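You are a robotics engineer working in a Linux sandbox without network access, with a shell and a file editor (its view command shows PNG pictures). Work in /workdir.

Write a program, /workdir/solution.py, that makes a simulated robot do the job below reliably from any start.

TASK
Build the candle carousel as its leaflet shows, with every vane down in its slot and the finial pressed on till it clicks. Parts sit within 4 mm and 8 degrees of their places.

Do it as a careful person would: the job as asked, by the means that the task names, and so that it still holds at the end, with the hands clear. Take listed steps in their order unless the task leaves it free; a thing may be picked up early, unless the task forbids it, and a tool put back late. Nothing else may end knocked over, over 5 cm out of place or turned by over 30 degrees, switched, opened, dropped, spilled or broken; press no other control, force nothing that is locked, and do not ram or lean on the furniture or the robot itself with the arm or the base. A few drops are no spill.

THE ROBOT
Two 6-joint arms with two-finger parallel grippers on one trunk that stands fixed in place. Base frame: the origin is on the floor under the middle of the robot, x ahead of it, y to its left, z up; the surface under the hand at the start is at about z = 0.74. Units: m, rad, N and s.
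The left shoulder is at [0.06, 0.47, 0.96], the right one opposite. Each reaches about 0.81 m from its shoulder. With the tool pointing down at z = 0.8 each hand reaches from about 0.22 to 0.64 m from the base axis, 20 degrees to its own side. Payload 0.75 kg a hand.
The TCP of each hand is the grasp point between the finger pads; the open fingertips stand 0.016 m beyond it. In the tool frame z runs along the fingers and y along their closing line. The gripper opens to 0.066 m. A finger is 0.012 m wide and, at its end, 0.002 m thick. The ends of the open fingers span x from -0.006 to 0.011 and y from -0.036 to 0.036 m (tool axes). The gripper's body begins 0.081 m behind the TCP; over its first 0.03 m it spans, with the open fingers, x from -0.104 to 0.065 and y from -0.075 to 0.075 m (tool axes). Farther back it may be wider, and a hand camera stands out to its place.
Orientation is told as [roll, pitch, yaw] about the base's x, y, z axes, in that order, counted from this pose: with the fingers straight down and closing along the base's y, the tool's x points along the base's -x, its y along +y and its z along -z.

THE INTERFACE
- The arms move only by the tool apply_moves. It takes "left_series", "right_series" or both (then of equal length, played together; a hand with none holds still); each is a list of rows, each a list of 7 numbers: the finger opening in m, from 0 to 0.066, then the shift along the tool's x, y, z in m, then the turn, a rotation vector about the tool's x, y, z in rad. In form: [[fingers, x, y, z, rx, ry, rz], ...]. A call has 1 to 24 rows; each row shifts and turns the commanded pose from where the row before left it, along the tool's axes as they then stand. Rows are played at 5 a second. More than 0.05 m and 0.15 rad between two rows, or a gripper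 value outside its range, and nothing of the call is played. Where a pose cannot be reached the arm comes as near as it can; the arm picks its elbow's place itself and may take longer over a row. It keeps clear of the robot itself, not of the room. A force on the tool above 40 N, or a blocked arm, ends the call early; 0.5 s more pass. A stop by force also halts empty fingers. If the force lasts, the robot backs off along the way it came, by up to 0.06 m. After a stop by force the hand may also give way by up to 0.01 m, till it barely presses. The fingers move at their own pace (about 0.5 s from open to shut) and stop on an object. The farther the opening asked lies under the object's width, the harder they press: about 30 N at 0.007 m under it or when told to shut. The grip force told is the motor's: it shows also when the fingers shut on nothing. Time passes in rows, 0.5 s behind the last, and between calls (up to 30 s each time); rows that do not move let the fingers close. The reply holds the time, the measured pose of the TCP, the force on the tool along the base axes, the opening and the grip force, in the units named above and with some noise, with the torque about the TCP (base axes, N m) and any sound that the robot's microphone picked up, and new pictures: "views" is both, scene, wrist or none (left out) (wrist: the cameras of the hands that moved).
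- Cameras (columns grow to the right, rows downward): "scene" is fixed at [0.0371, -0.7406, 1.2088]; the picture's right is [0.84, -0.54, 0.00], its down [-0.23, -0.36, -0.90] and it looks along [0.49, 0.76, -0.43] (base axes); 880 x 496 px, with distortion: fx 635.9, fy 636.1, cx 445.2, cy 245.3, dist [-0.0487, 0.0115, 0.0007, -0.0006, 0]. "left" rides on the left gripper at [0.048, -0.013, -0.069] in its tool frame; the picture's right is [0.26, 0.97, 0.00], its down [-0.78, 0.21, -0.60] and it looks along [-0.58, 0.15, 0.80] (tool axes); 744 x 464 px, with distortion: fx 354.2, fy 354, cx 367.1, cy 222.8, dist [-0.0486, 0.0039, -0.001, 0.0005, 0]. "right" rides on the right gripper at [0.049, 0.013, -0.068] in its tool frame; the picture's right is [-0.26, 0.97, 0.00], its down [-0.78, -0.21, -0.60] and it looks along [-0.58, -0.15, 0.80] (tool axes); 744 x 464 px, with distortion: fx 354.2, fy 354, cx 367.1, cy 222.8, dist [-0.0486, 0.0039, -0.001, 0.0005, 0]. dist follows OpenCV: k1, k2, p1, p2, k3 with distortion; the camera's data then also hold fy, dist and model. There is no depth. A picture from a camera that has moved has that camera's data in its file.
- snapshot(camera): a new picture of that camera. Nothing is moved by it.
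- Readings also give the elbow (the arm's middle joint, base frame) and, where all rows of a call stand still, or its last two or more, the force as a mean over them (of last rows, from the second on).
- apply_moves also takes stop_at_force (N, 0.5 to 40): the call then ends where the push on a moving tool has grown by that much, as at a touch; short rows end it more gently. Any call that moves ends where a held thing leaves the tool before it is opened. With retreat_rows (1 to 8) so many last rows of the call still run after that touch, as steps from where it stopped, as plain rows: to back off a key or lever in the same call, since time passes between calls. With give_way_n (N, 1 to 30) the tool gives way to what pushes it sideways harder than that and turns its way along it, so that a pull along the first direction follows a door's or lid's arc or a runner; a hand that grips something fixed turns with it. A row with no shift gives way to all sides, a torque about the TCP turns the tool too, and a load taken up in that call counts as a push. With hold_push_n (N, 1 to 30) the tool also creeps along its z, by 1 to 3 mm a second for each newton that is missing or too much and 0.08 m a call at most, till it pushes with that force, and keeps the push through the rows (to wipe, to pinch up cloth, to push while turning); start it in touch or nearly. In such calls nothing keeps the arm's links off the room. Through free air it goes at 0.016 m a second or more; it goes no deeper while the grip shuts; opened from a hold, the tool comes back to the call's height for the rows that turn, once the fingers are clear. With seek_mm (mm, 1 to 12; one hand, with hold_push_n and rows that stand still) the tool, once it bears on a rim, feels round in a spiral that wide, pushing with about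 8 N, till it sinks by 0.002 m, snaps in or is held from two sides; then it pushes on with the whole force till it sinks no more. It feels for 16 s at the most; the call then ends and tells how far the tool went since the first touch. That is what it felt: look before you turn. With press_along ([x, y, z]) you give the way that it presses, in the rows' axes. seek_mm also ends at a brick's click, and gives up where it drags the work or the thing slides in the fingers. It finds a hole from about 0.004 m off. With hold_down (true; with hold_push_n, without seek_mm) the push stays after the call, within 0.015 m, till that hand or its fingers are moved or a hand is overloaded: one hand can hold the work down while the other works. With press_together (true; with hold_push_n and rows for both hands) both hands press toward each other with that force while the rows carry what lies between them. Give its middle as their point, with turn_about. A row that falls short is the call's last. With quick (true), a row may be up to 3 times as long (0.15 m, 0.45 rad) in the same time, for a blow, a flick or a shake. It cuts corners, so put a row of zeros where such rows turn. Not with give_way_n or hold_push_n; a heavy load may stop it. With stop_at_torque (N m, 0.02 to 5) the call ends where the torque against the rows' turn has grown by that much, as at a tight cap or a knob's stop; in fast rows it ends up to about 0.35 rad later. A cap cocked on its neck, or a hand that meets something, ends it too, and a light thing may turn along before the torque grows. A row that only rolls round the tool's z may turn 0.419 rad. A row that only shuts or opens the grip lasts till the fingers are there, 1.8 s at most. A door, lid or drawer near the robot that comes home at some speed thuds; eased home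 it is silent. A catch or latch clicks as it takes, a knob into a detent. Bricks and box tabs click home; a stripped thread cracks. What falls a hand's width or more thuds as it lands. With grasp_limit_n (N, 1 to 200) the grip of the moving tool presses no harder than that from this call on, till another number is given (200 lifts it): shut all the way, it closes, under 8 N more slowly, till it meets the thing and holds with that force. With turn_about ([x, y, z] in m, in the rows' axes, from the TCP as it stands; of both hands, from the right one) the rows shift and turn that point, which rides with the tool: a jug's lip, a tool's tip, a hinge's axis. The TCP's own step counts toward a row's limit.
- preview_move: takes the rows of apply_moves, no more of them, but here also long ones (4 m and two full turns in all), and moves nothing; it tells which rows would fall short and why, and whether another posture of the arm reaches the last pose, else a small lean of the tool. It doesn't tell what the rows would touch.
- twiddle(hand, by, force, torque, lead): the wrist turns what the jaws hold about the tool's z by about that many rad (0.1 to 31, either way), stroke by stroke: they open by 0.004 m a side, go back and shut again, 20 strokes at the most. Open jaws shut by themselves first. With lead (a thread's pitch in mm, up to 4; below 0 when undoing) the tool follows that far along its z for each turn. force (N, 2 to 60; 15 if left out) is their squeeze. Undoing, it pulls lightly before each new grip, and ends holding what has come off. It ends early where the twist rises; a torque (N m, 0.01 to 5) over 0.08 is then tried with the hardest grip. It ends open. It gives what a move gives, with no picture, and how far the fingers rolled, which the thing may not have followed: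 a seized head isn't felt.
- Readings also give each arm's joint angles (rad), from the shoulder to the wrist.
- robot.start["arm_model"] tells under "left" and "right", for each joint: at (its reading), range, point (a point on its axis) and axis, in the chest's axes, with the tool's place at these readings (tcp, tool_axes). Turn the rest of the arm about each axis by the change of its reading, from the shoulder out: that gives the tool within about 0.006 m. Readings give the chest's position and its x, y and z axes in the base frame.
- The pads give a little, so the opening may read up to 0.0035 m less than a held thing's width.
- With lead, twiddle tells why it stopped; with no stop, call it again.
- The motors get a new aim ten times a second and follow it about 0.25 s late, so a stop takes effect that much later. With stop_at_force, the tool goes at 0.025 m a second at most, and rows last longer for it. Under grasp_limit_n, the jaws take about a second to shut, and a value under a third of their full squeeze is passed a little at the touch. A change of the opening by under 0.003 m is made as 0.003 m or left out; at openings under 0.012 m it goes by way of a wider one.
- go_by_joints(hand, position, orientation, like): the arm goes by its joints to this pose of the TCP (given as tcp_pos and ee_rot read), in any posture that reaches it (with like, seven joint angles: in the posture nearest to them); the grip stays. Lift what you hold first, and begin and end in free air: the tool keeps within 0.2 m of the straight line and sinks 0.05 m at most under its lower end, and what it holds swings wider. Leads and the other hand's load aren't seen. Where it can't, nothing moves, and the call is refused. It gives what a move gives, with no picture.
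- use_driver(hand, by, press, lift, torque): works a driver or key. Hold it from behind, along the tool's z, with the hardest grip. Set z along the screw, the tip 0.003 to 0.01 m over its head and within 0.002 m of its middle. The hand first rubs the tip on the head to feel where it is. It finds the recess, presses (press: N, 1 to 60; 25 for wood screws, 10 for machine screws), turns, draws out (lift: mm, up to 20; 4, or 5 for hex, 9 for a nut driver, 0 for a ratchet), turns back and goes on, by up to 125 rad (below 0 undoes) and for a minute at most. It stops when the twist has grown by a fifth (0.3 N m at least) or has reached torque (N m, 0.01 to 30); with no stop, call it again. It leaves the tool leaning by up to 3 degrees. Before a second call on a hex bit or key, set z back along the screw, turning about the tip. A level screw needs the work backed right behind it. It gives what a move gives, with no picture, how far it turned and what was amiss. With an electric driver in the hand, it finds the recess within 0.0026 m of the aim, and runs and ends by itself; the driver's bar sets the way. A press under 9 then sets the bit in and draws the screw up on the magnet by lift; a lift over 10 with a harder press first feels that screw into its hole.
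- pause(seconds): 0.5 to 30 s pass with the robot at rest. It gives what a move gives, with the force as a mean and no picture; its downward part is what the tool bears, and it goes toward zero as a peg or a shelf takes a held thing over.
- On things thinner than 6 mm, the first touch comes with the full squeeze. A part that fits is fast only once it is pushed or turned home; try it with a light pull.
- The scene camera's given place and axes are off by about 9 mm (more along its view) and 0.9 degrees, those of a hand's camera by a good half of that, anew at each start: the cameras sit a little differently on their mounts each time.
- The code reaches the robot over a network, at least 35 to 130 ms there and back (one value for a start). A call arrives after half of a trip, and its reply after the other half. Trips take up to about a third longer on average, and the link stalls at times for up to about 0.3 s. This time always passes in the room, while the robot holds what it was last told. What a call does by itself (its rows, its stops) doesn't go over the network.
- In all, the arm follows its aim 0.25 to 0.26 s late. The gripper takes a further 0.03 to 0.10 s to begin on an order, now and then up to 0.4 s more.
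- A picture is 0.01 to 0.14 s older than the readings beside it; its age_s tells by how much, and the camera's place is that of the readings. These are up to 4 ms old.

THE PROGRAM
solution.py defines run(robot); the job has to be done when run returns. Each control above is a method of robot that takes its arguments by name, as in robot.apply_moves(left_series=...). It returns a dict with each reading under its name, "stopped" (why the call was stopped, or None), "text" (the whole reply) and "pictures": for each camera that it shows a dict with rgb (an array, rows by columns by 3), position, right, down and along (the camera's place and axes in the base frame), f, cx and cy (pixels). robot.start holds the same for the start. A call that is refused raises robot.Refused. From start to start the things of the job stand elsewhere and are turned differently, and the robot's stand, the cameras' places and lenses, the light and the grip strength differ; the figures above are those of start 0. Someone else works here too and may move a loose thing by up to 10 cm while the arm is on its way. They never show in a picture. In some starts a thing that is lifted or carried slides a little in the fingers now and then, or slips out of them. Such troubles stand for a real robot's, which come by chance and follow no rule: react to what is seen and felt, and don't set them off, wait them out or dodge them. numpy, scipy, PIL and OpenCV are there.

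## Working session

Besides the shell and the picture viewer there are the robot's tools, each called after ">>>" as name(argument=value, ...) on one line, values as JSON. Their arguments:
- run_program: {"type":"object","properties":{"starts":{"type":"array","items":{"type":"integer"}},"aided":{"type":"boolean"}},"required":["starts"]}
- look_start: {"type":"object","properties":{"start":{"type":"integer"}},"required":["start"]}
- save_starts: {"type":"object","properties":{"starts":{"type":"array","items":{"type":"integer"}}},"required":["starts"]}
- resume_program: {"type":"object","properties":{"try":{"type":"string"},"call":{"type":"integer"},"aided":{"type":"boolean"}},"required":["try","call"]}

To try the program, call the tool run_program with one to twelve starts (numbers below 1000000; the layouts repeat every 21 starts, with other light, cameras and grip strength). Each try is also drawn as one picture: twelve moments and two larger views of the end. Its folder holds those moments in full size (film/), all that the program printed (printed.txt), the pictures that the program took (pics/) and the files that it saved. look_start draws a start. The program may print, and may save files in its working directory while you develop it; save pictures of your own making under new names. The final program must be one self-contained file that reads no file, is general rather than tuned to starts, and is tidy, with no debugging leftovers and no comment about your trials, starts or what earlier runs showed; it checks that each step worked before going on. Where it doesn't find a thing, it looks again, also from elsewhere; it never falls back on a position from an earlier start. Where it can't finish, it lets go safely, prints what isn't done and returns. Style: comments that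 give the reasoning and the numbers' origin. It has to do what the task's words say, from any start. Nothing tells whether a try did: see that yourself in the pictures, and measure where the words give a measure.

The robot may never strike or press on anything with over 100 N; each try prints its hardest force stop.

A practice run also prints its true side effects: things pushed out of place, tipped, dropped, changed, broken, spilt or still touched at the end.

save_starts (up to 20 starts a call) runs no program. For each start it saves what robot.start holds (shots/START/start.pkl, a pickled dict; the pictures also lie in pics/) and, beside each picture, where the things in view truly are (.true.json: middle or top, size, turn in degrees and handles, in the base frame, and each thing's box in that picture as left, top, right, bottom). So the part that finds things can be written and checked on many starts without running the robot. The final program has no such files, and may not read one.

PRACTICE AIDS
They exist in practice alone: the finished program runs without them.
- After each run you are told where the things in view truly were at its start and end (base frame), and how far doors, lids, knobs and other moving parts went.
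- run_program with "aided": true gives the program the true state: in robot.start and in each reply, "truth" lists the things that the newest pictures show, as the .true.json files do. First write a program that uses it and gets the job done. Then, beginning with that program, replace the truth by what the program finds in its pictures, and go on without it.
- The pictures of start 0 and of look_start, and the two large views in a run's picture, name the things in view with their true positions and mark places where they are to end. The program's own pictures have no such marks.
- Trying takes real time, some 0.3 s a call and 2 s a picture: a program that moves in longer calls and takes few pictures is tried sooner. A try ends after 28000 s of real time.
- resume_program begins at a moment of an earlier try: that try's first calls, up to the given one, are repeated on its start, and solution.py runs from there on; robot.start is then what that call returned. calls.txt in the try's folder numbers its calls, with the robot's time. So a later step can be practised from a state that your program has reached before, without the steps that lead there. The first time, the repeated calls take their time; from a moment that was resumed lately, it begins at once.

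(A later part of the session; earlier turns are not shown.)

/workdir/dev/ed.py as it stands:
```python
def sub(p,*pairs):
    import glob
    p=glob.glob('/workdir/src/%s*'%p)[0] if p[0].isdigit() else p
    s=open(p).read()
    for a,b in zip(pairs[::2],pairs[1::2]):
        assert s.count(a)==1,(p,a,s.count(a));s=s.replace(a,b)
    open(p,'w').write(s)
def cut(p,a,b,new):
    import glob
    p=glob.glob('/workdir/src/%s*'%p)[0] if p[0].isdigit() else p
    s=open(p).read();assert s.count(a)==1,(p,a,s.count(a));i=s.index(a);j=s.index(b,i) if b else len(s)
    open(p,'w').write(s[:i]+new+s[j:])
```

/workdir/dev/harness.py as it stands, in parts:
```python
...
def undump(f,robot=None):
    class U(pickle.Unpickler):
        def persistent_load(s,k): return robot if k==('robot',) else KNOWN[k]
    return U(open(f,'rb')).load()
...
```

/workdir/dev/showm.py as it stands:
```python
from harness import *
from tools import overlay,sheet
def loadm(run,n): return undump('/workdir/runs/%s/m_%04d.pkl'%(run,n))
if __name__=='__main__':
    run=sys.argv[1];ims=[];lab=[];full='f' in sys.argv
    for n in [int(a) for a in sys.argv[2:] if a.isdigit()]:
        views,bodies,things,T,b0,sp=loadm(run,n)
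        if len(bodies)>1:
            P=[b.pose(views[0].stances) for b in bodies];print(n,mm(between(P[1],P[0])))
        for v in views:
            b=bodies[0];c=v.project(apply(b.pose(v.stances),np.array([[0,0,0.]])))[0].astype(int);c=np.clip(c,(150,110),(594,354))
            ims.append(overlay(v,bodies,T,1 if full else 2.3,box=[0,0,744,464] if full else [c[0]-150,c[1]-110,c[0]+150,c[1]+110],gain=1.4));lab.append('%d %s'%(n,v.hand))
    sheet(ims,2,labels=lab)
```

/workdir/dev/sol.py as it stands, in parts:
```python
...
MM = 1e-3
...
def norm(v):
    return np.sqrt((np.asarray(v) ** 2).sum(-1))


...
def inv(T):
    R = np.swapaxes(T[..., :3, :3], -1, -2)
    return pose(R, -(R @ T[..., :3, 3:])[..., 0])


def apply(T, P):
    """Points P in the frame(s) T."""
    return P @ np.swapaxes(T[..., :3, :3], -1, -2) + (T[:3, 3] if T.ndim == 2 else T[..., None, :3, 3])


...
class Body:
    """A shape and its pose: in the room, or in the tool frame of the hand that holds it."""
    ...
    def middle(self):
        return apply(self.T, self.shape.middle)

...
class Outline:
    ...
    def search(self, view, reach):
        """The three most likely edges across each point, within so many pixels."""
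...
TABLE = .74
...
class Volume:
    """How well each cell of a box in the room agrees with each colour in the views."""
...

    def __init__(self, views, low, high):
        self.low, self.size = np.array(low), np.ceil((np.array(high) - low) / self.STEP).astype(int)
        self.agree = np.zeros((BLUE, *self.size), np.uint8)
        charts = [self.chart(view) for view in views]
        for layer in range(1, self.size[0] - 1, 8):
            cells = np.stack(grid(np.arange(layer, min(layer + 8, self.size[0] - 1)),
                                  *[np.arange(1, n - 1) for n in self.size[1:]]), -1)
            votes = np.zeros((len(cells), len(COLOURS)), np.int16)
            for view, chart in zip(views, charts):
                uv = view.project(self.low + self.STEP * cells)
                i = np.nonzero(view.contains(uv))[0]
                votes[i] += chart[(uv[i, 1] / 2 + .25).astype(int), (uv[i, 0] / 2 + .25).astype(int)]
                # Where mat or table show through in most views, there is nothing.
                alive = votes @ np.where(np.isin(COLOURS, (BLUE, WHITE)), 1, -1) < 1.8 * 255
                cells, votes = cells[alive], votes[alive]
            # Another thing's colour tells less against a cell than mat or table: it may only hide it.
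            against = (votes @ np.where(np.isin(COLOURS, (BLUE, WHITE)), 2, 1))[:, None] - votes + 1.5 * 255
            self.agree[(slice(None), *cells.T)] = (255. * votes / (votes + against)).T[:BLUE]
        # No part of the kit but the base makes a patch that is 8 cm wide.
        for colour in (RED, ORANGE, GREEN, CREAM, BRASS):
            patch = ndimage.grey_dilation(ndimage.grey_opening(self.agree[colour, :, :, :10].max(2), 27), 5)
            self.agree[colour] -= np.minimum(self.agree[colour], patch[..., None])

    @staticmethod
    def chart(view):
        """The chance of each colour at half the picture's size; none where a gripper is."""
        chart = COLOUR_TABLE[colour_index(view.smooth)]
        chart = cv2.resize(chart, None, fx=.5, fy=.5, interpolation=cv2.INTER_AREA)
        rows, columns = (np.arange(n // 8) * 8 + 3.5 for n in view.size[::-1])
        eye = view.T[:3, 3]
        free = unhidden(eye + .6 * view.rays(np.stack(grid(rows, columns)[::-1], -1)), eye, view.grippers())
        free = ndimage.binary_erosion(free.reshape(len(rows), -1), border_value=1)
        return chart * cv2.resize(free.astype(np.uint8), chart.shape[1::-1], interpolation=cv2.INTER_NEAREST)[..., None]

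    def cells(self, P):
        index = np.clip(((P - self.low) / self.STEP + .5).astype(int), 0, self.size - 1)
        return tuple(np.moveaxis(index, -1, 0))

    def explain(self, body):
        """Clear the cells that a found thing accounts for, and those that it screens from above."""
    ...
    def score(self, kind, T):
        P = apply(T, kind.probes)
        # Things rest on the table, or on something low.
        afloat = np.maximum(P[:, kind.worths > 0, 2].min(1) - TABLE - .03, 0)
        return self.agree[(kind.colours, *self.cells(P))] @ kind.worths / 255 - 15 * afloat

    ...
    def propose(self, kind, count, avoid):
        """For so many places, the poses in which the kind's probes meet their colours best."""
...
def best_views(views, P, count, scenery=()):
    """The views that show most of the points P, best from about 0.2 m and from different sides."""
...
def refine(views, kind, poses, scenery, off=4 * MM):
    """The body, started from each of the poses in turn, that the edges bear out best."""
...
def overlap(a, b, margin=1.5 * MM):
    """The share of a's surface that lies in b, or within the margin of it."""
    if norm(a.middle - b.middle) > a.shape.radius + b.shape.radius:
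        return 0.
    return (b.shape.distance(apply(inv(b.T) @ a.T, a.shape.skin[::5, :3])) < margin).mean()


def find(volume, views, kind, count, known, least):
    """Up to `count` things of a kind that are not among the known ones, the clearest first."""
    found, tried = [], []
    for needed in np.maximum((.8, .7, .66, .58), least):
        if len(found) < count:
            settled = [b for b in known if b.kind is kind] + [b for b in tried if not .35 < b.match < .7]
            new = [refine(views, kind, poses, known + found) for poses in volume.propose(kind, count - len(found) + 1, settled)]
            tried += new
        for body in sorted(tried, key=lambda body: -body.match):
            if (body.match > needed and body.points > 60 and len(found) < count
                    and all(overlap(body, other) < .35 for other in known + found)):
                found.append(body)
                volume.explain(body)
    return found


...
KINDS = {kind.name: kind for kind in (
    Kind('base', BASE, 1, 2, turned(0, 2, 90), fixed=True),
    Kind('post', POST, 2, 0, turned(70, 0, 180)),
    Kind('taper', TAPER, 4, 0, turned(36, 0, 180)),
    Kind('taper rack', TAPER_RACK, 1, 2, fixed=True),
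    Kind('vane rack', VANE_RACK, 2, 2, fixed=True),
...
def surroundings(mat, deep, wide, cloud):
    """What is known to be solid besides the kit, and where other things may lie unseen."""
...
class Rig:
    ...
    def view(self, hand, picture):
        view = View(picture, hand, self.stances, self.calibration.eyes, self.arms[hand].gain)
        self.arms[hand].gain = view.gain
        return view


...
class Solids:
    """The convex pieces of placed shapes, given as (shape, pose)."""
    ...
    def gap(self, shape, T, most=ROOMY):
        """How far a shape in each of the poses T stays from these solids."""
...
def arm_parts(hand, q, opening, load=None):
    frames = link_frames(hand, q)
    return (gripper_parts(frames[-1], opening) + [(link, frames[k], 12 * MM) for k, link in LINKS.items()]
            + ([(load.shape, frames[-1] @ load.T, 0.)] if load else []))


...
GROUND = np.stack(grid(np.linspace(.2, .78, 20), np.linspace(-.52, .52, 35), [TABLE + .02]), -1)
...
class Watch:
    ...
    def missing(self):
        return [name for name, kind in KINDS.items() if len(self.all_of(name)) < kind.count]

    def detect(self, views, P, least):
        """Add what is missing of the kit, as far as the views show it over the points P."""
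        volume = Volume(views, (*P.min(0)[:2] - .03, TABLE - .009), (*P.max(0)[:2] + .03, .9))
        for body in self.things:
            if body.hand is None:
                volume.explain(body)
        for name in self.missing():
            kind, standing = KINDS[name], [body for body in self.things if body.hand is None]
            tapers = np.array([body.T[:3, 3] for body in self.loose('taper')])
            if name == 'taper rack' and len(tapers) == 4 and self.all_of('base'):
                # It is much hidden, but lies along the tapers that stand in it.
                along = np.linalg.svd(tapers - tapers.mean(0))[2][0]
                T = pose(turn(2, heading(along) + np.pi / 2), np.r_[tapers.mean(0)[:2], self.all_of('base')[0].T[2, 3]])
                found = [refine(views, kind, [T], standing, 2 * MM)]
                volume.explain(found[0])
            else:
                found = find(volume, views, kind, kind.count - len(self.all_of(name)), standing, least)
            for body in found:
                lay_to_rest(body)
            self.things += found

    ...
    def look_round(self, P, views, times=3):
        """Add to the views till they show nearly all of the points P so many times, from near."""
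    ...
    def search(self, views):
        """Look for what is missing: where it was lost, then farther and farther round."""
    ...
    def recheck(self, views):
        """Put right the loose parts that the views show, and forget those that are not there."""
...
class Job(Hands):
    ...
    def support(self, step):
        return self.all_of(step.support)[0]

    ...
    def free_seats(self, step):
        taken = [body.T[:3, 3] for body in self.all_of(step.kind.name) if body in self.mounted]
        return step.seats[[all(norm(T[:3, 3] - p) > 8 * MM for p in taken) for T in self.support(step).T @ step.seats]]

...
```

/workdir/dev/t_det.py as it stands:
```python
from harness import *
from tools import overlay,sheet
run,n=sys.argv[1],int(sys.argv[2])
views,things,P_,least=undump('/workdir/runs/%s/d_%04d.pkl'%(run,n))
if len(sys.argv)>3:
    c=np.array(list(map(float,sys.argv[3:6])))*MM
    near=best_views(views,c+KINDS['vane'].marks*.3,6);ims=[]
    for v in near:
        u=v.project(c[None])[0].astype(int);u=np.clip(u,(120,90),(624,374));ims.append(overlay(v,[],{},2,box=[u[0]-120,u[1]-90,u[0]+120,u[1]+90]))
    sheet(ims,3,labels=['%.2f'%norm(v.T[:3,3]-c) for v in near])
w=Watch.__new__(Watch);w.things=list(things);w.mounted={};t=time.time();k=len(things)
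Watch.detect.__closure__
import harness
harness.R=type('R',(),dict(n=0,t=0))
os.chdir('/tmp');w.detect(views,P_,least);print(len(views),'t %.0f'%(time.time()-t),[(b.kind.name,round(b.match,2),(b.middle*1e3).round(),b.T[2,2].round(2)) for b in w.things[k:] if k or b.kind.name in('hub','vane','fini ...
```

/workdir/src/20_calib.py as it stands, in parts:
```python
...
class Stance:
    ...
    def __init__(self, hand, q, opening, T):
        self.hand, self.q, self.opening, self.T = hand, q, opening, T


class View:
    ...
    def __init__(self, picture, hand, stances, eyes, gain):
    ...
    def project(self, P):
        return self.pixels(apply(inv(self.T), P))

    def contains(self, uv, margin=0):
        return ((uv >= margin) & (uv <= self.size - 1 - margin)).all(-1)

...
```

View /workdir/v/a.png

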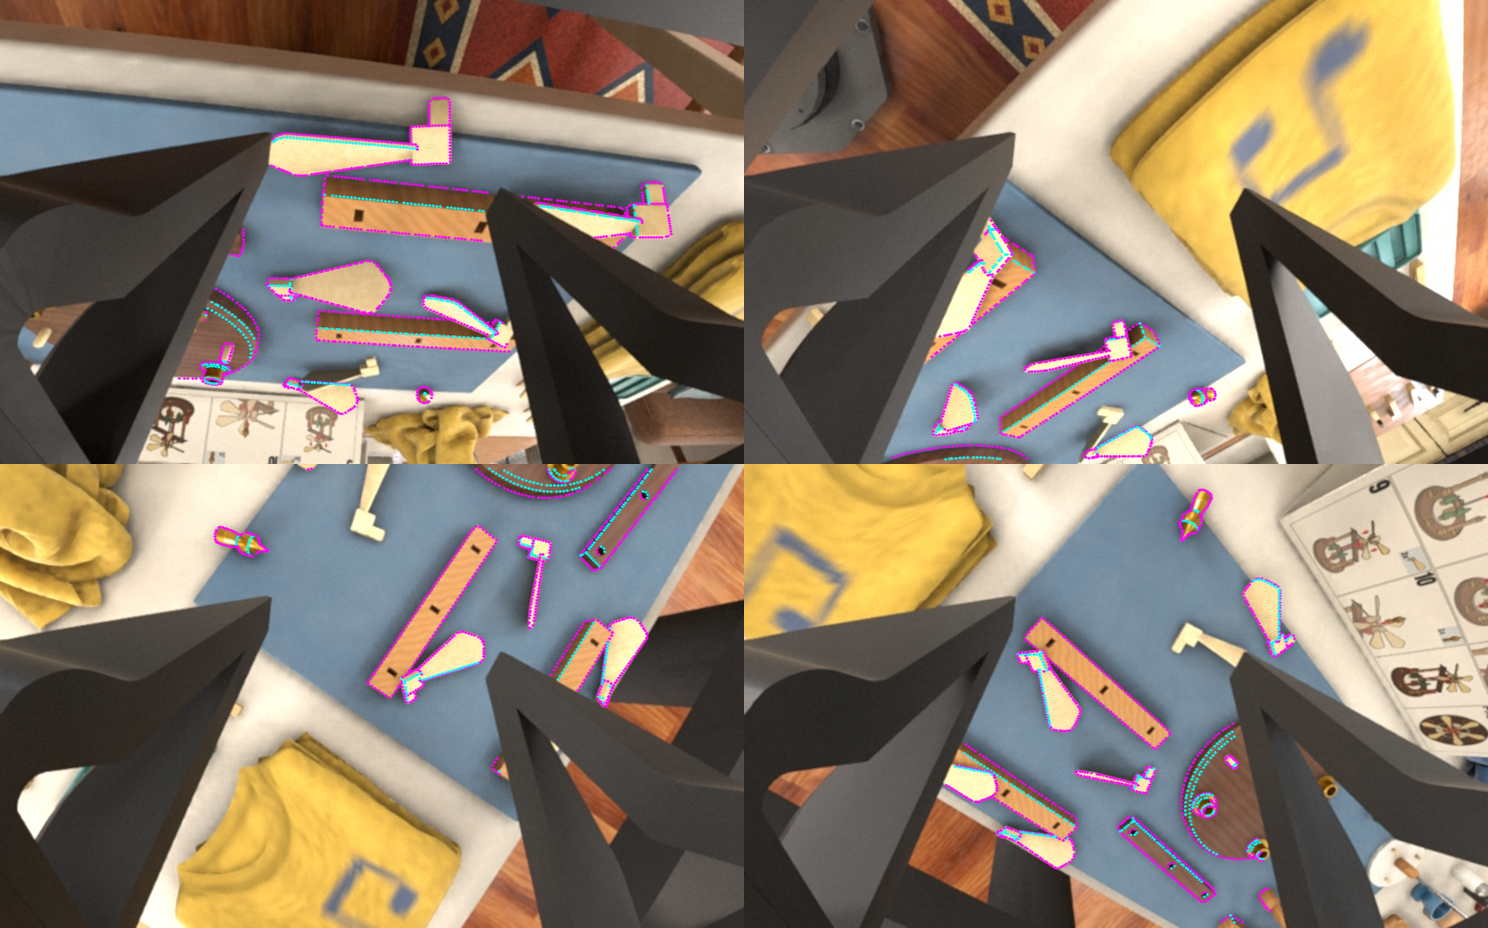

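```bash
cd /workdir; cat > dev/t_det3.py <<'E'
from harness import *
run,n,name=sys.argv[1],int(sys.argv[2]),sys.argv[3]
views,things,P,least=undump('/workdir/runs/%s/d_%04d.pkl'%(run,n))
c=np.array(list(map(float,sys.argv[4:7])))*MM;k=KINDS[name];A=[]
Pl=GROUND[norm(GROUND[:,:2]-c[:2])<.11]
for V in (views[:20],views,best_views(views,Pl,12,things),best_views(views,Pl,6,things)):
    t=time.time();vol=Volume(V,(*c[:2]-.13,TABLE-.009),(*c[:2]+.13,.9))
    for b in things: vol.explain(b)
    A.append(vol.agree[k.colours[0]][:,:,:14].max(2));print(len(V),'views')
    for poses in vol.propose(k,2,[b for b in things if b.kind is k]):
        b=refine(views,k,poses,things);print('  ',len(poses),(apply(poses[0],k.shape.middle)*1e3).round(),vol.score(k,poses[0][None]).round(2)*100,'->',(b.middle*1e3).round(),'%.2f/%d'%(b.match,b.points),[round(overlap(b,o),2) for o in things if overlap(b,o)>.05],'%.0f s'%(time.time()-t))
cv2.imwrite('/workdir/v/b.png',cv2.resize(np.hstack(A),None,fx=3.5,fy=3.5,interpolation=cv2.INTER_NEAREST))
E
./py dev/t_det3.py 022_start9 180 vane 570 200 752
```

```text
20 views
   24 [635. 198. 743.] [43.] -> [628. 201. 754.] 0.94/144 [np.float64(1.0)] 4 s
   24 [623. 199. 761.] [42.] -> [628. 201. 755.] 0.86/88 [np.float64(1.0)] 7 s
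73 views
   24 [637. 196. 744.] [31.] -> [628. 201. 754.] 0.78/98 [np.float64(1.0)] 5 s
   24 [612. 203. 754.] [27.] -> [624. 196. 760.] 0.22/416 [np.float64(0.13)] 7 s
12 views
   24 [636. 206. 744.] [29.] -> [629. 202. 754.] 0.81/76 [np.float64(1.0)] 3 s
   24 [623. 213. 753.] [27.] -> [628. 201. 754.] 0.87/75 [np.float64(1.0)] 5 s
6 views
   24 [641. 228. 732.] [25.] -> [628. 233. 753.] 0.08/360 [np.float64(0.15)] 2 s
   24 [614. 175. 763.] [23.] -> [607. 184. 762.] 0.26/266 [np.float64(0.15)] 3 s
```

View /workdir/v/b.png

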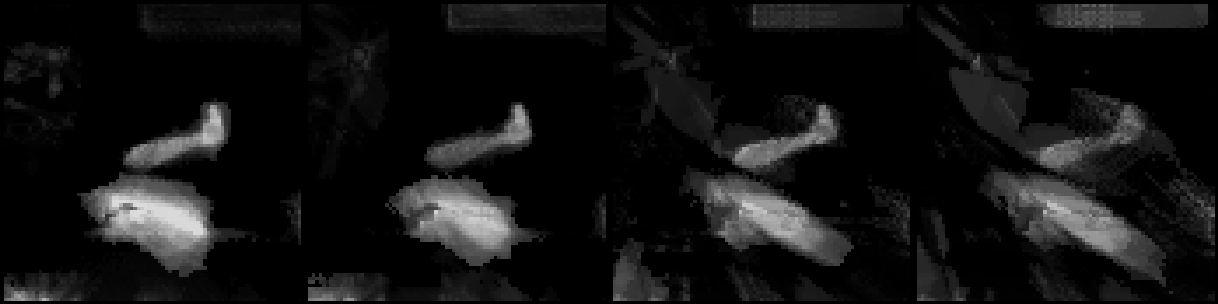

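```bash
cd /workdir; sed -n 1,200p src/30_shape.py | grep -n "class Shape" -A48 | head -90
```

```text
113:class Shape:
114-    """A rigid thing made of pieces. These are given in millimetres, and kept in metres."""
115-
116-    def __init__(self, *pieces, feelers=256):
117-        def gather(name, width, lengths):
118-            rows = np.vstack([np.zeros((0, width))] + [r for p in pieces for r in getattr(p, name)])
119-            rows[:, :lengths] *= MM
120-            return rows
121-
122-        self.edges, self.limbs, self.skin = gather('edges', 13, 3), gather('limbs', 7, 4), gather('skin', 7, 3)
123-        self.hulls = hulls = [h * MM for p in pieces for h in p.hulls]
124-        self.corners, self.feelers = np.vstack(hulls), feelers
125-        self.planes = np.tile([0, 0, 0, -1.], (len(hulls), MOST_PLANES, 1))
126-        for planes, corners in zip(self.planes, hulls):
127-            found = distinct(ConvexHull(corners / MM).equations) * [1, 1, 1, MM]
128-            planes[:len(found)] = found
129-        self.centres = np.array([(h.min(0) + h.max(0)) / 2 for h in hulls])
130-        self.radii = np.array([norm(h - c).max() for h, c in zip(hulls, self.centres)])
131-        self.middle = (self.corners.min(0) + self.corners.max(0)) / 2
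132-        self.radius = norm(self.corners - self.middle).max()
133-        # What lies inside another piece is no part of the surface.
134-        self.edges = self.edges[self.distance(self.edges[:, :3]) > -.2 * MM]
135-        self.skin = self.skin[self.distance(self.skin[:, :3] + .4 * MM * self.skin[:, 3:6]) > 0]
136-
137-    @cached_property
138-    def bunches(self):
139-        """So many `feelers` spread over the surface, in bunches of 16, with their bounding balls."""
140-        P = np.vstack([self.corners, self.edges[:, :3], self.skin[:, :3]])
141-        corners = np.unique(self.corners, axis=0)[:self.feelers // 4 * (not len(self.limbs))]
142-        P = np.vstack([corners, P[spread_out(P, self.feelers - len(corners))]])
143-        P = np.resize(P, (1, self.feelers, 3))
144-        while P.shape[1] > 16:
145-            P = np.array([B[np.argsort(B[:, np.ptp(B, axis=0).argmax()])] for B in P]).reshape(2 * len(P), -1, 3)
146-        centres = (P.min(1) + P.max(1)) / 2
147-        return P, centres, norm(P - centres[:, None]).max(1)
148-
149-    def distance(self, P):
150-        """Signed distance of points from the surface (too small, if anything, near corners)."""
151-        nearest = np.full(P.shape[:-1], np.inf)
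152-        for planes in self.planes:
153-            planes = planes[norm(planes[:, :3]) > 0]
154-            nearest = np.minimum(nearest, (P @ planes[:, :3].T + planes[:, 3]).max(-1))
155-        return nearest
156-
157-    def outline(self, eye):
158-        """Edges that face the eye: points, directions, outward normals, colours, and whether
159-        each borders on the background rather than on another face."""
160-        P, along, n1, n2 = (self.edges[:, k:k + 3] for k in (0, 3, 6, 9))
161-        to_eye = unit(eye - P)
```

```bash
cd /workdir; cat > /tmp/e2.py <<'E'
from ed import sub,cut
sub('55',"def __init__(self, views, low, high):","def __init__(self, views, low, high, known):",
"charts = [self.chart(view) for view in views]","charts = [self.chart(view, known) for view in views]",
"""            self.agree[colour] -= np.minimum(self.agree[colour], patch[..., None])
""","""            self.agree[colour] -= np.minimum(self.agree[colour], patch[..., None])
        for body in known:
            self.explain(body)
""",
'''    def chart(view):
        """The chance of each colour at half the picture's size; none where a gripper is."""
''','''    def chart(view, known):
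        """The chance of each colour at half the picture's size; none where a gripper is, and none of
        a known thing's main colour where that thing is."""
''',
"""        rows, columns = (np.arange(n // 8)""","""        for body in known:
            covered = np.zeros(chart.shape[:2], np.uint8)
            for uv in (view.project(apply(body.T, hull)) for hull in body.shape.hulls):
                if view.contains(uv).any() and abs(uv).max() < 2000:
                    cv2.fillConvexPoly(covered, cv2.convexHull(np.int32(uv / 2 + .25)), 1)
            chart[cv2.dilate(covered, None) > 0, np.bincount(body.shape.skin[:, 6].astype(int)).argmax()] = 0
        rows, columns = (np.arange(n // 8)""",
"""    found, tried = [], []
""","""    found, tried, spent = [], [], [body for body in known if body.kind is kind]
""",
"""        if len(found) < count:
            settled = [b for b in known if b.kind is kind] + [b for b in tried if not .35 < b.match < .7]
            new = [refine(views, kind, poses, known + found) for poses in volume.propose(kind, count - len(found) + 1, settled)]
            tried += new
""","""        for poses in volume.propose(kind, count - len(found) + 1, spent) if len(found) < count else ():
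            tried.append(refine(views, kind, poses, known + found))
            # A place that gave a middling match is worth another try; the others are done with.
            if not .35 < tried[-1].match < .7:
                spent += [tried[-1], Body(kind.shape, poses[0])]
""")
sub('85',"""        volume = Volume(views, (*P.min(0)[:2] - .03, TABLE - .009), (*P.max(0)[:2] + .03, .9))
        for body in self.things:
            if body.hand is None:
                volume.explain(body)
""","""        volume = Volume(views, (*P.min(0)[:2] - .03, TABLE - .009), (*P.max(0)[:2] + .03, .9),
                        [body for body in self.things if body.hand is None])
""")
E
PYTHONPATH=dev python /tmp/e2.py; grep -n "def project" -A14 src/20_calib.py; grep -n "def pixels" -A12 src/20_calib.py; ./py dev/t_det.py 022_start9 180;  ./py dev/t_det.py 022_start1 42 | cut -c1-200;  ./py dev/t_det.py 022_start1 188
```

```text
52:    def project(self, P):
53-        return self.pixels(apply(inv(self.T), P))
54-
55-    def contains(self, uv, margin=0):
56-        return ((uv >= margin) & (uv <= self.size - 1 - margin)).all(-1)
57-
58-    def undistorted(self, uv):
59-        K = np.array([[self.f[0], 0, self.centre[0]], [0, self.f[1], self.centre[1]], [0, 0, 1]])
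60-        return cv2.undistortPoints(np.asarray(uv, float).reshape(-1, 1, 2), K, self.dist)[:, 0]
61-
62-    def rays(self, uv):
63-        xy = self.undistorted(uv)
64-        return unit(np.c_[xy, np.ones(len(xy))] @ self.T[:3, :3].T)
65-
66-
43:    def pixels(self, C):
44-        """Pixels of points given in the camera's frame; far off for those out of its view."""
45-        z = np.maximum(C[..., 2], 1e-4)
46-        x, y = np.clip(C[..., 0] / z, -2, 2), np.clip(C[..., 1] / z, -2, 2)
47-        k1, k2, p1, p2 = self.dist[:4]
48-        r2 = x * x + y * y
49-        scale = 1 + r2 * (k1 + k2 * r2) + 2 * (p1 * y + p2 * x)
50-        return np.stack([x * scale + p2 * r2, y * scale + p1 * r2], -1) * self.f + self.centre
51-
52-    def project(self, P):
53-        return self.pixels(apply(inv(self.T), P))
54-
55-    def contains(self, uv, margin=0):
73 t 31 [] ['vane']
20 t 34 [('hub', np.float64(0.98), array([ 363., -247.,  761.]), np.float64(0.97)), ('vane', np.float64(0.98), array([296., 310., 768.]), np.float64(1.0)), ('vane', np.float64(0.94), array([298., 428.
74 t 24 [('finial', np.float64(0.71), array([222., 354., 756.]), np.float64(0.09))] []
```

```bash
cd /workdir; sed -i 's/ and abs(uv).max() < 2000:/:/' src/55_find.py; cat > dev/t_det3.py <<'E'
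from harness import *
run,n,name=sys.argv[1],int(sys.argv[2]),sys.argv[3]
views,things,P,least=undump('/workdir/runs/%s/d_%04d.pkl'%(run,n))
c=np.array(list(map(float,sys.argv[4:7])))*MM;k=KINDS[name];A=[]
for V in (views[:20],views):
    t=time.time();vol=Volume(V,(*P.min(0)[:2]-.03,TABLE-.009),(*P.max(0)[:2]+.03,.9),things)
    A.append(vol.agree[k.colours[0]][:,:,:14].max(2));print(len(V),'views')
    for poses in vol.propose(k,5,[b for b in things if b.kind is k]):
        b=refine(views,k,poses,things);print('  ',len(poses),(apply(poses[0],k.shape.middle)*1e3).round(),vol.score(k,poses[0][None]).round(2)*100,'->',(b.middle*1e3).round(),'%.2f/%d'%(b.match,b.points),[round(overlap(b,o),2) for o in things if overlap(b,o)>.05],'%.0f s'%(time.time()-t))
cv2.imwrite('/workdir/v/b.png',cv2.resize(np.hstack(A),None,fx=2,fy=2,interpolation=cv2.INTER_NEAREST))
E
./py dev/t_det3.py 022_start9 180 vane 570 200 752
```

```text
20 views
   22 [695. 523. 749.] [31.] -> [695. 534. 757.] 0.30/619 [] 10 s
   20 [554. 226. 755.] [28.] -> [557. 216. 755.] 0.67/502 [] 13 s
   23 [582. 466. 734.] [27.] -> [581. 471. 750.] 0.31/647 [] 14 s
   22 [707.  93. 784.] [25.] -> [693.  95. 783.] 0.24/603 [] 15 s
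   24 [ 753. -445.  773.] [24.] -> [ 741. -441.  774.] 0.24/560 [] 16 s
73 views
   23 [ 209. -538.  791.] [33.] -> [ 219. -556.  782.] 0.19/413 [] 20 s
   24 [ 294. -537.  794.] [30.] -> [ 288. -530.  802.] 0.13/437 [] 22 s
   21 [495. 497. 762.] [30.] -> [491. 499. 776.] 0.23/447 [] 23 s
   24 [356. 505. 778.] [30.] -> [359. 514. 761.] 0.33/533 [] 24 s
   24 [ 547. -504.  785.] [27.] -> [ 544. -499.  788.] 0.23/538 [] 25 s
```

View /workdir/v/b.png

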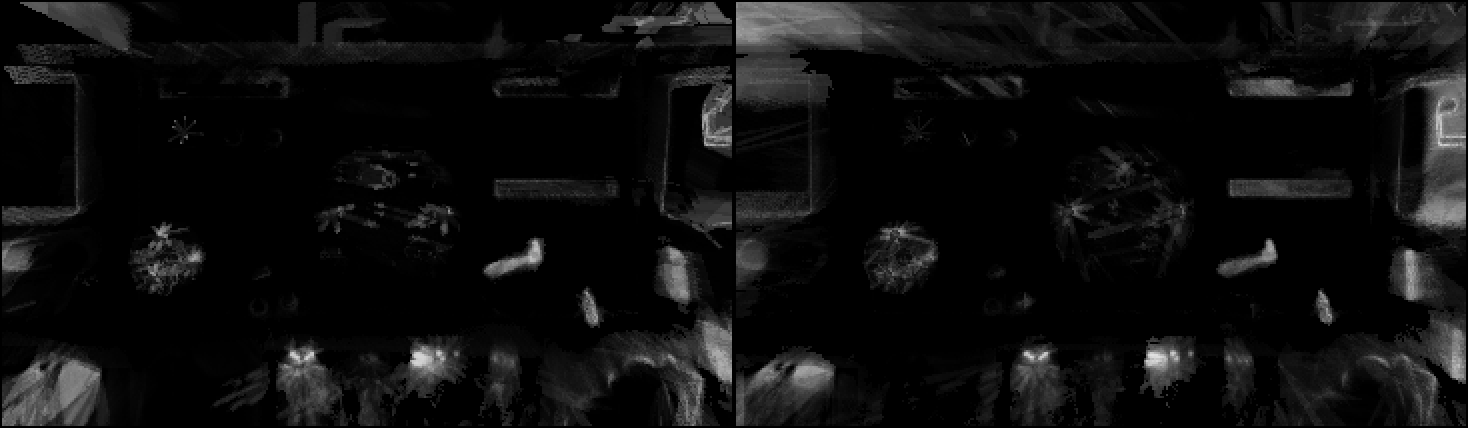

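```bash
cd /workdir; cat > /tmp/e3.py <<'E'
from ed import sub,cut
sub('55',"def __init__(self, views, low, high, known):\n","def __init__(self, views, low, high, known, mat):\n        self.mat = mat\n",
"""        return self.agree[(kind.colours, *self.cells(P))] @ kind.worths / 255 - 15 * afloat
""","""        # The kit keeps near the mat, while cloths and leaflets of like colours lie farther out.
        beyond = (abs(apply(inv(self.mat[0]), P.mean(1))[:, :2]) - self.mat[1:]).max(1) if self.mat else 0
        agreement = self.agree[(kind.colours, *self.cells(P))] @ kind.worths / 255
        return agreement * np.interp(beyond, (.02, .07), (1, .6)) - 15 * afloat
""")
sub('85',"""                        [body for body in self.things if body.hand is None])
""","""                        [body for body in self.things if body.hand is None], self.mat)
""","""        self.search(views)
""","""        self.search(views, sum(kind.count for kind in KINDS.values()))
""")
cut('85',"    def search(self, views):","    def look_closer",'''    def search(self, views, count):
        """Look till so many things are known: where some were lost, then farther and farther round."""
        for radius, times, least in ((.13, 4, .7), (.26, 3, .68), (99, 0, .7), (99, 4, .58)):
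            away = norm(GROUND[:, None, :2] - np.reshape([body.middle[:2] for body in self.lost], (-1, 2))).min(1, initial=9)
            P = GROUND[away < radius]
            if len(P) and len(self.things) < count and self.missing():
                self.look_round(P, views, times)
                self.recheck(views)
                self.detect(views, GROUND[away < radius + .06], least)
        self.lost = []

''')
sub('90',"""        views = []
        for T in self.support(step).T @ self.free_seats(step):""","""        views, count = [], len(self.things) + max(len(self.lost), 1)
        for T in self.support(step).T @ self.free_seats(step):""","        self.search(views)\n","        self.search(views, count)\n")
E
PYTHONPATH=dev python /tmp/e3.py; sed -i 's/w.things=list(things);/w.things=list(things);w.mat=undump(sorted(glob.glob("\/workdir\/runs\/%s\/ck_*"%run))[0]).mat if things else None;/' dev/t_det.py;  ./py dev/t_det.py 022_start9 180; ./py dev/t_det.py 022_start9 939; cat > dev/t_post.py <<'E'
from harness import *
job=undump('/workdir/runs/022_start9/ck_0635.pkl');job.around,job.doubtful=surroundings(*job.mat,job.rig.calibration.cloud)
for h,q in (('right',[.09,.36,2.14,1.29,1.2,-.87]),('left',[-1.28,.94,1.14,.13,.38,-.26])):
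    q=np.array(q)+job.arms[h].offsets
    P=arm_parts(h,q[None],.014)
    print([[round(float(Solids([(b.shape,b.T)]).gap(s,T,.08)[0]*1e3)) for s,T,m in P] for b in job.around[2:5]+job.doubtful[-1:]])
    print([(apply(T[0],s.corners).min(0)*1e3,apply(T[0],s.corners).max(0)*1e3) for s,T,m in P[2:3]])
q=np.array([-0.98,1.08,0.75,-1.12,0.78,0.59])+job.arms['left'].offsets
S=Solids((s,T) for s,T,m in arm_parts('left',q,.002));print([S.gap(s,T,.08)*1e3 for s,T,m in arm_parts('right',np.array([[.09,.36,2.14,1.29,1.2,-.87]])+job.arms['right'].offsets,.014)])
E
./py dev/t_post.py
```

```text
73 t 36 [('vane', np.float64(0.66), array([556., 216., 755.]), np.float64(0.12))] []
94 t 47 [] ['vane']
[[80, 80, 80, 80, 80], [80, 80, 80, 80, 80], [80, 80, 80, 60, 80], [80, 80, 80, 80, 80]]
[(array([ 311.2, -473.1,  846.1]), array([ 506.6, -278.4, 1014.3]))]
[[80, 49, 5, 80, 71], [80, 80, 80, 39, 80], [80, 80, 80, 80, 80], [55, 9, -35, 80, 36]]
[(array([ 144.8, -209.2,  789.8]), array([312.3,  -5. , 977.3]))]
[array([57.2]), array([58.5]), array([80.]), array([80.]), array([80.])]
```

```bash
cd /workdir; ./py dev/showm.py 022_start9 641 f; ./py dev/t_det3.py 2>/dev/null; grep -E '^ *(65[0-9]|66[0-9]) ' runs/022_start9/log.txt | cut -c1-150 | head -14
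```

```text
 650 1519    straight r [ 0.1  0.5 -0.4] F [ 4.5 -0.9 -2.2] o 14.0
 650 1519   TROUBLE the fingers did not get the vane ['bring', 'hand_over', 'shut_on']
 650 1519  handover left [ 345.8 -129.8  845.5] w 6.2 at [ 5.5  0.  10.1]
 653 1530    fingers r 14.2->14.0 0.0
 657 1536    fit r 2 vane 0.78/184 [ 1.1 -1.8 -1.   0.6 -0.8  1.8] [-2.3 -3.3 -0.1]
 658 1540    straight r [-2.2  1.5 -0.6] F [ 2.9 -0.1 -3.7] o 14.0
 661 1546    settle r 3 0.69 [-0.6  0.  -0.2]
 662 1547    fingers r 0.0->9.0 32.5
 663 1549    fingers l 13.0->13.1 0.1
 664 1552    straight l [ 1.  -2.   0.8] F [ 1.5 -3.3 -1.5] o 13.1
 666 1552    fit r 2 vane 0.81/223 [-0.1 -0.2 -0.9 -1.4  0.1 -0.9] [ 0.  -1.5 -3.6]
 666 1552  mount vane right [ -8.5 -14.7  22. ] tilt 68
```

View /workdir/v/a.png

```text
The path /workdir/v/a.png does not exist. Please provide a valid path.
```

```bash
cd /workdir; ./py dev/showm.py 022_start9 641 666 f
```

```text
(no output)
```

View /workdir/v/a.png

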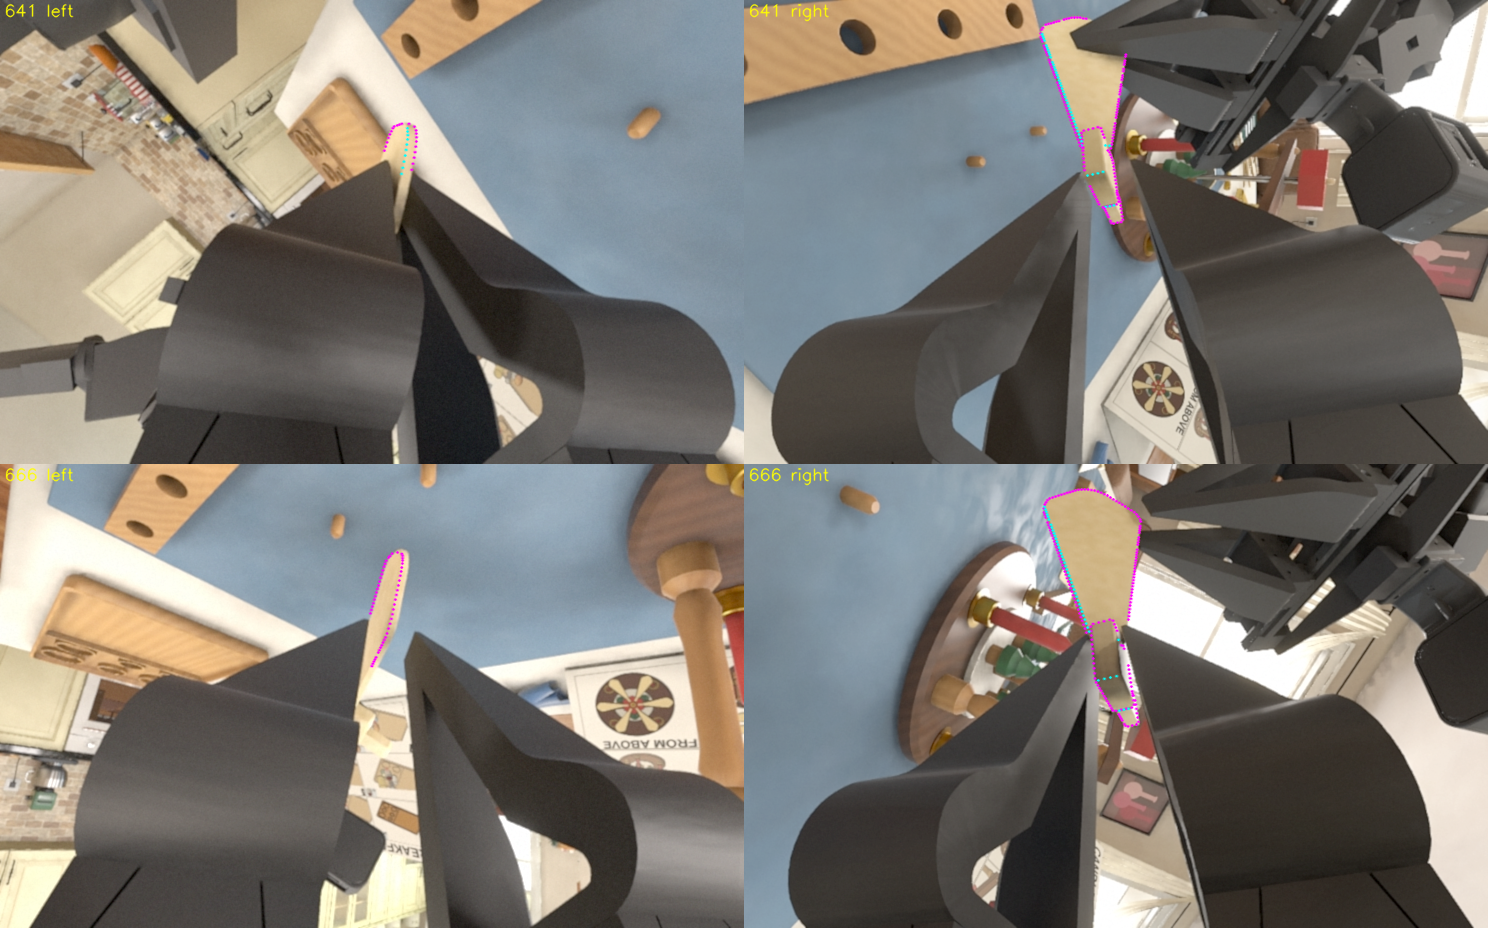

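```bash
cd /workdir; python - <<'E'
import glob,re,collections
D=collections.defaultdict(list)
for f in glob.glob('runs/022*/log.txt')+glob.glob('runs/01[2-9]*/log.txt'):
    w=None
    for l in open(f):
        m=re.search(r'(pick \w+|handover).* w ([\d.]+)',l)
        if m: w=(m.group(1),m.group(2))
        m=re.search(r'fingers . 0.0->([\d.]+)',l)
        if m and w: D[w].append(round(float(m.group(1))-float(w[1]),1));w=None
for k in sorted(D): print(k,sorted(D[k]))
E
```

```text
('handover', '12.8') [-1.4, -1.2]
('handover', '14.8') [-1.0]
('handover', '18.2') [-1.8, -1.8]
('handover', '2.2') [-2.2, -1.0, -1.0, -1.0, -0.9, -0.9, -0.9, -0.6, -0.6]
('handover', '54.0') [-0.8, -0.8, -0.8]
('handover', '6.2') [-6.2, -0.5, -0.2, 0.5, 1.0, 1.6, 2.8, 2.8, 3.0]
('pick beam', '22.0') [-1.0, -1.0, -0.8, -0.8, -0.7, -0.6, -0.4]
('pick finial', '14.2') [-1.7, -1.6]
('pick hub', '54.0') [-1.0, -1.0, -0.9, -0.8, -0.8, -0.8, -0.8, -0.8]
('pick platter', '6.0') [-1.4, -1.3, -1.2, -1.2, -1.2, -1.2, -1.1, -1.0]
('pick post', '15.0') [-1.8, -1.8, -1.7, -1.7, -1.6, -1.5, -1.5, -1.5, -1.4, -1.4, -1.4, -1.4, -1.4, -1.4]
('pick taper', '12.8') [-1.6, -1.6, -1.6, -1.6, -1.4, -1.4, -1.4, -1.4, -1.4, -1.4, -1.4, -1.4, -1.4, -1.4, -1.4, -1.3, -1.3, -1.3, -1.3, -1.3, -1.3, -1.3, -1.3, -1.2, -1.2, -1.2, -1.2, -1.2]
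('pick tree', '14.8') [-1.8]
('pick tree', '16.8') [-16.8, -16.8, -16.8]
('pick tree', '26.0') [-2.1, -2.0, -2.0, -1.9, -1.9, -1.8, -1.8, -1.7, -1.7, -1.7, -1.6, -1.6, -1.6, -1.6, -1.6, -1.4, -1.4, -1.4, -1.4, -1.4, -1.3, -1.3]
('pick vane', '17.7') [-17.7]
('pick vane', '2.2') [-1.0, -1.0, -1.0, -1.0, -1.0, -0.9, -0.9, -0.9, -0.9, -0.9, -0.7]
('pick vane', '6.2') [-0.5, -0.5, -0.4, -0.4, -0.4, -0.4, -0.2, -0.2, -0.2, 0.0, 0.0, 0.2, 0.6, 0.8, 2.4]
```

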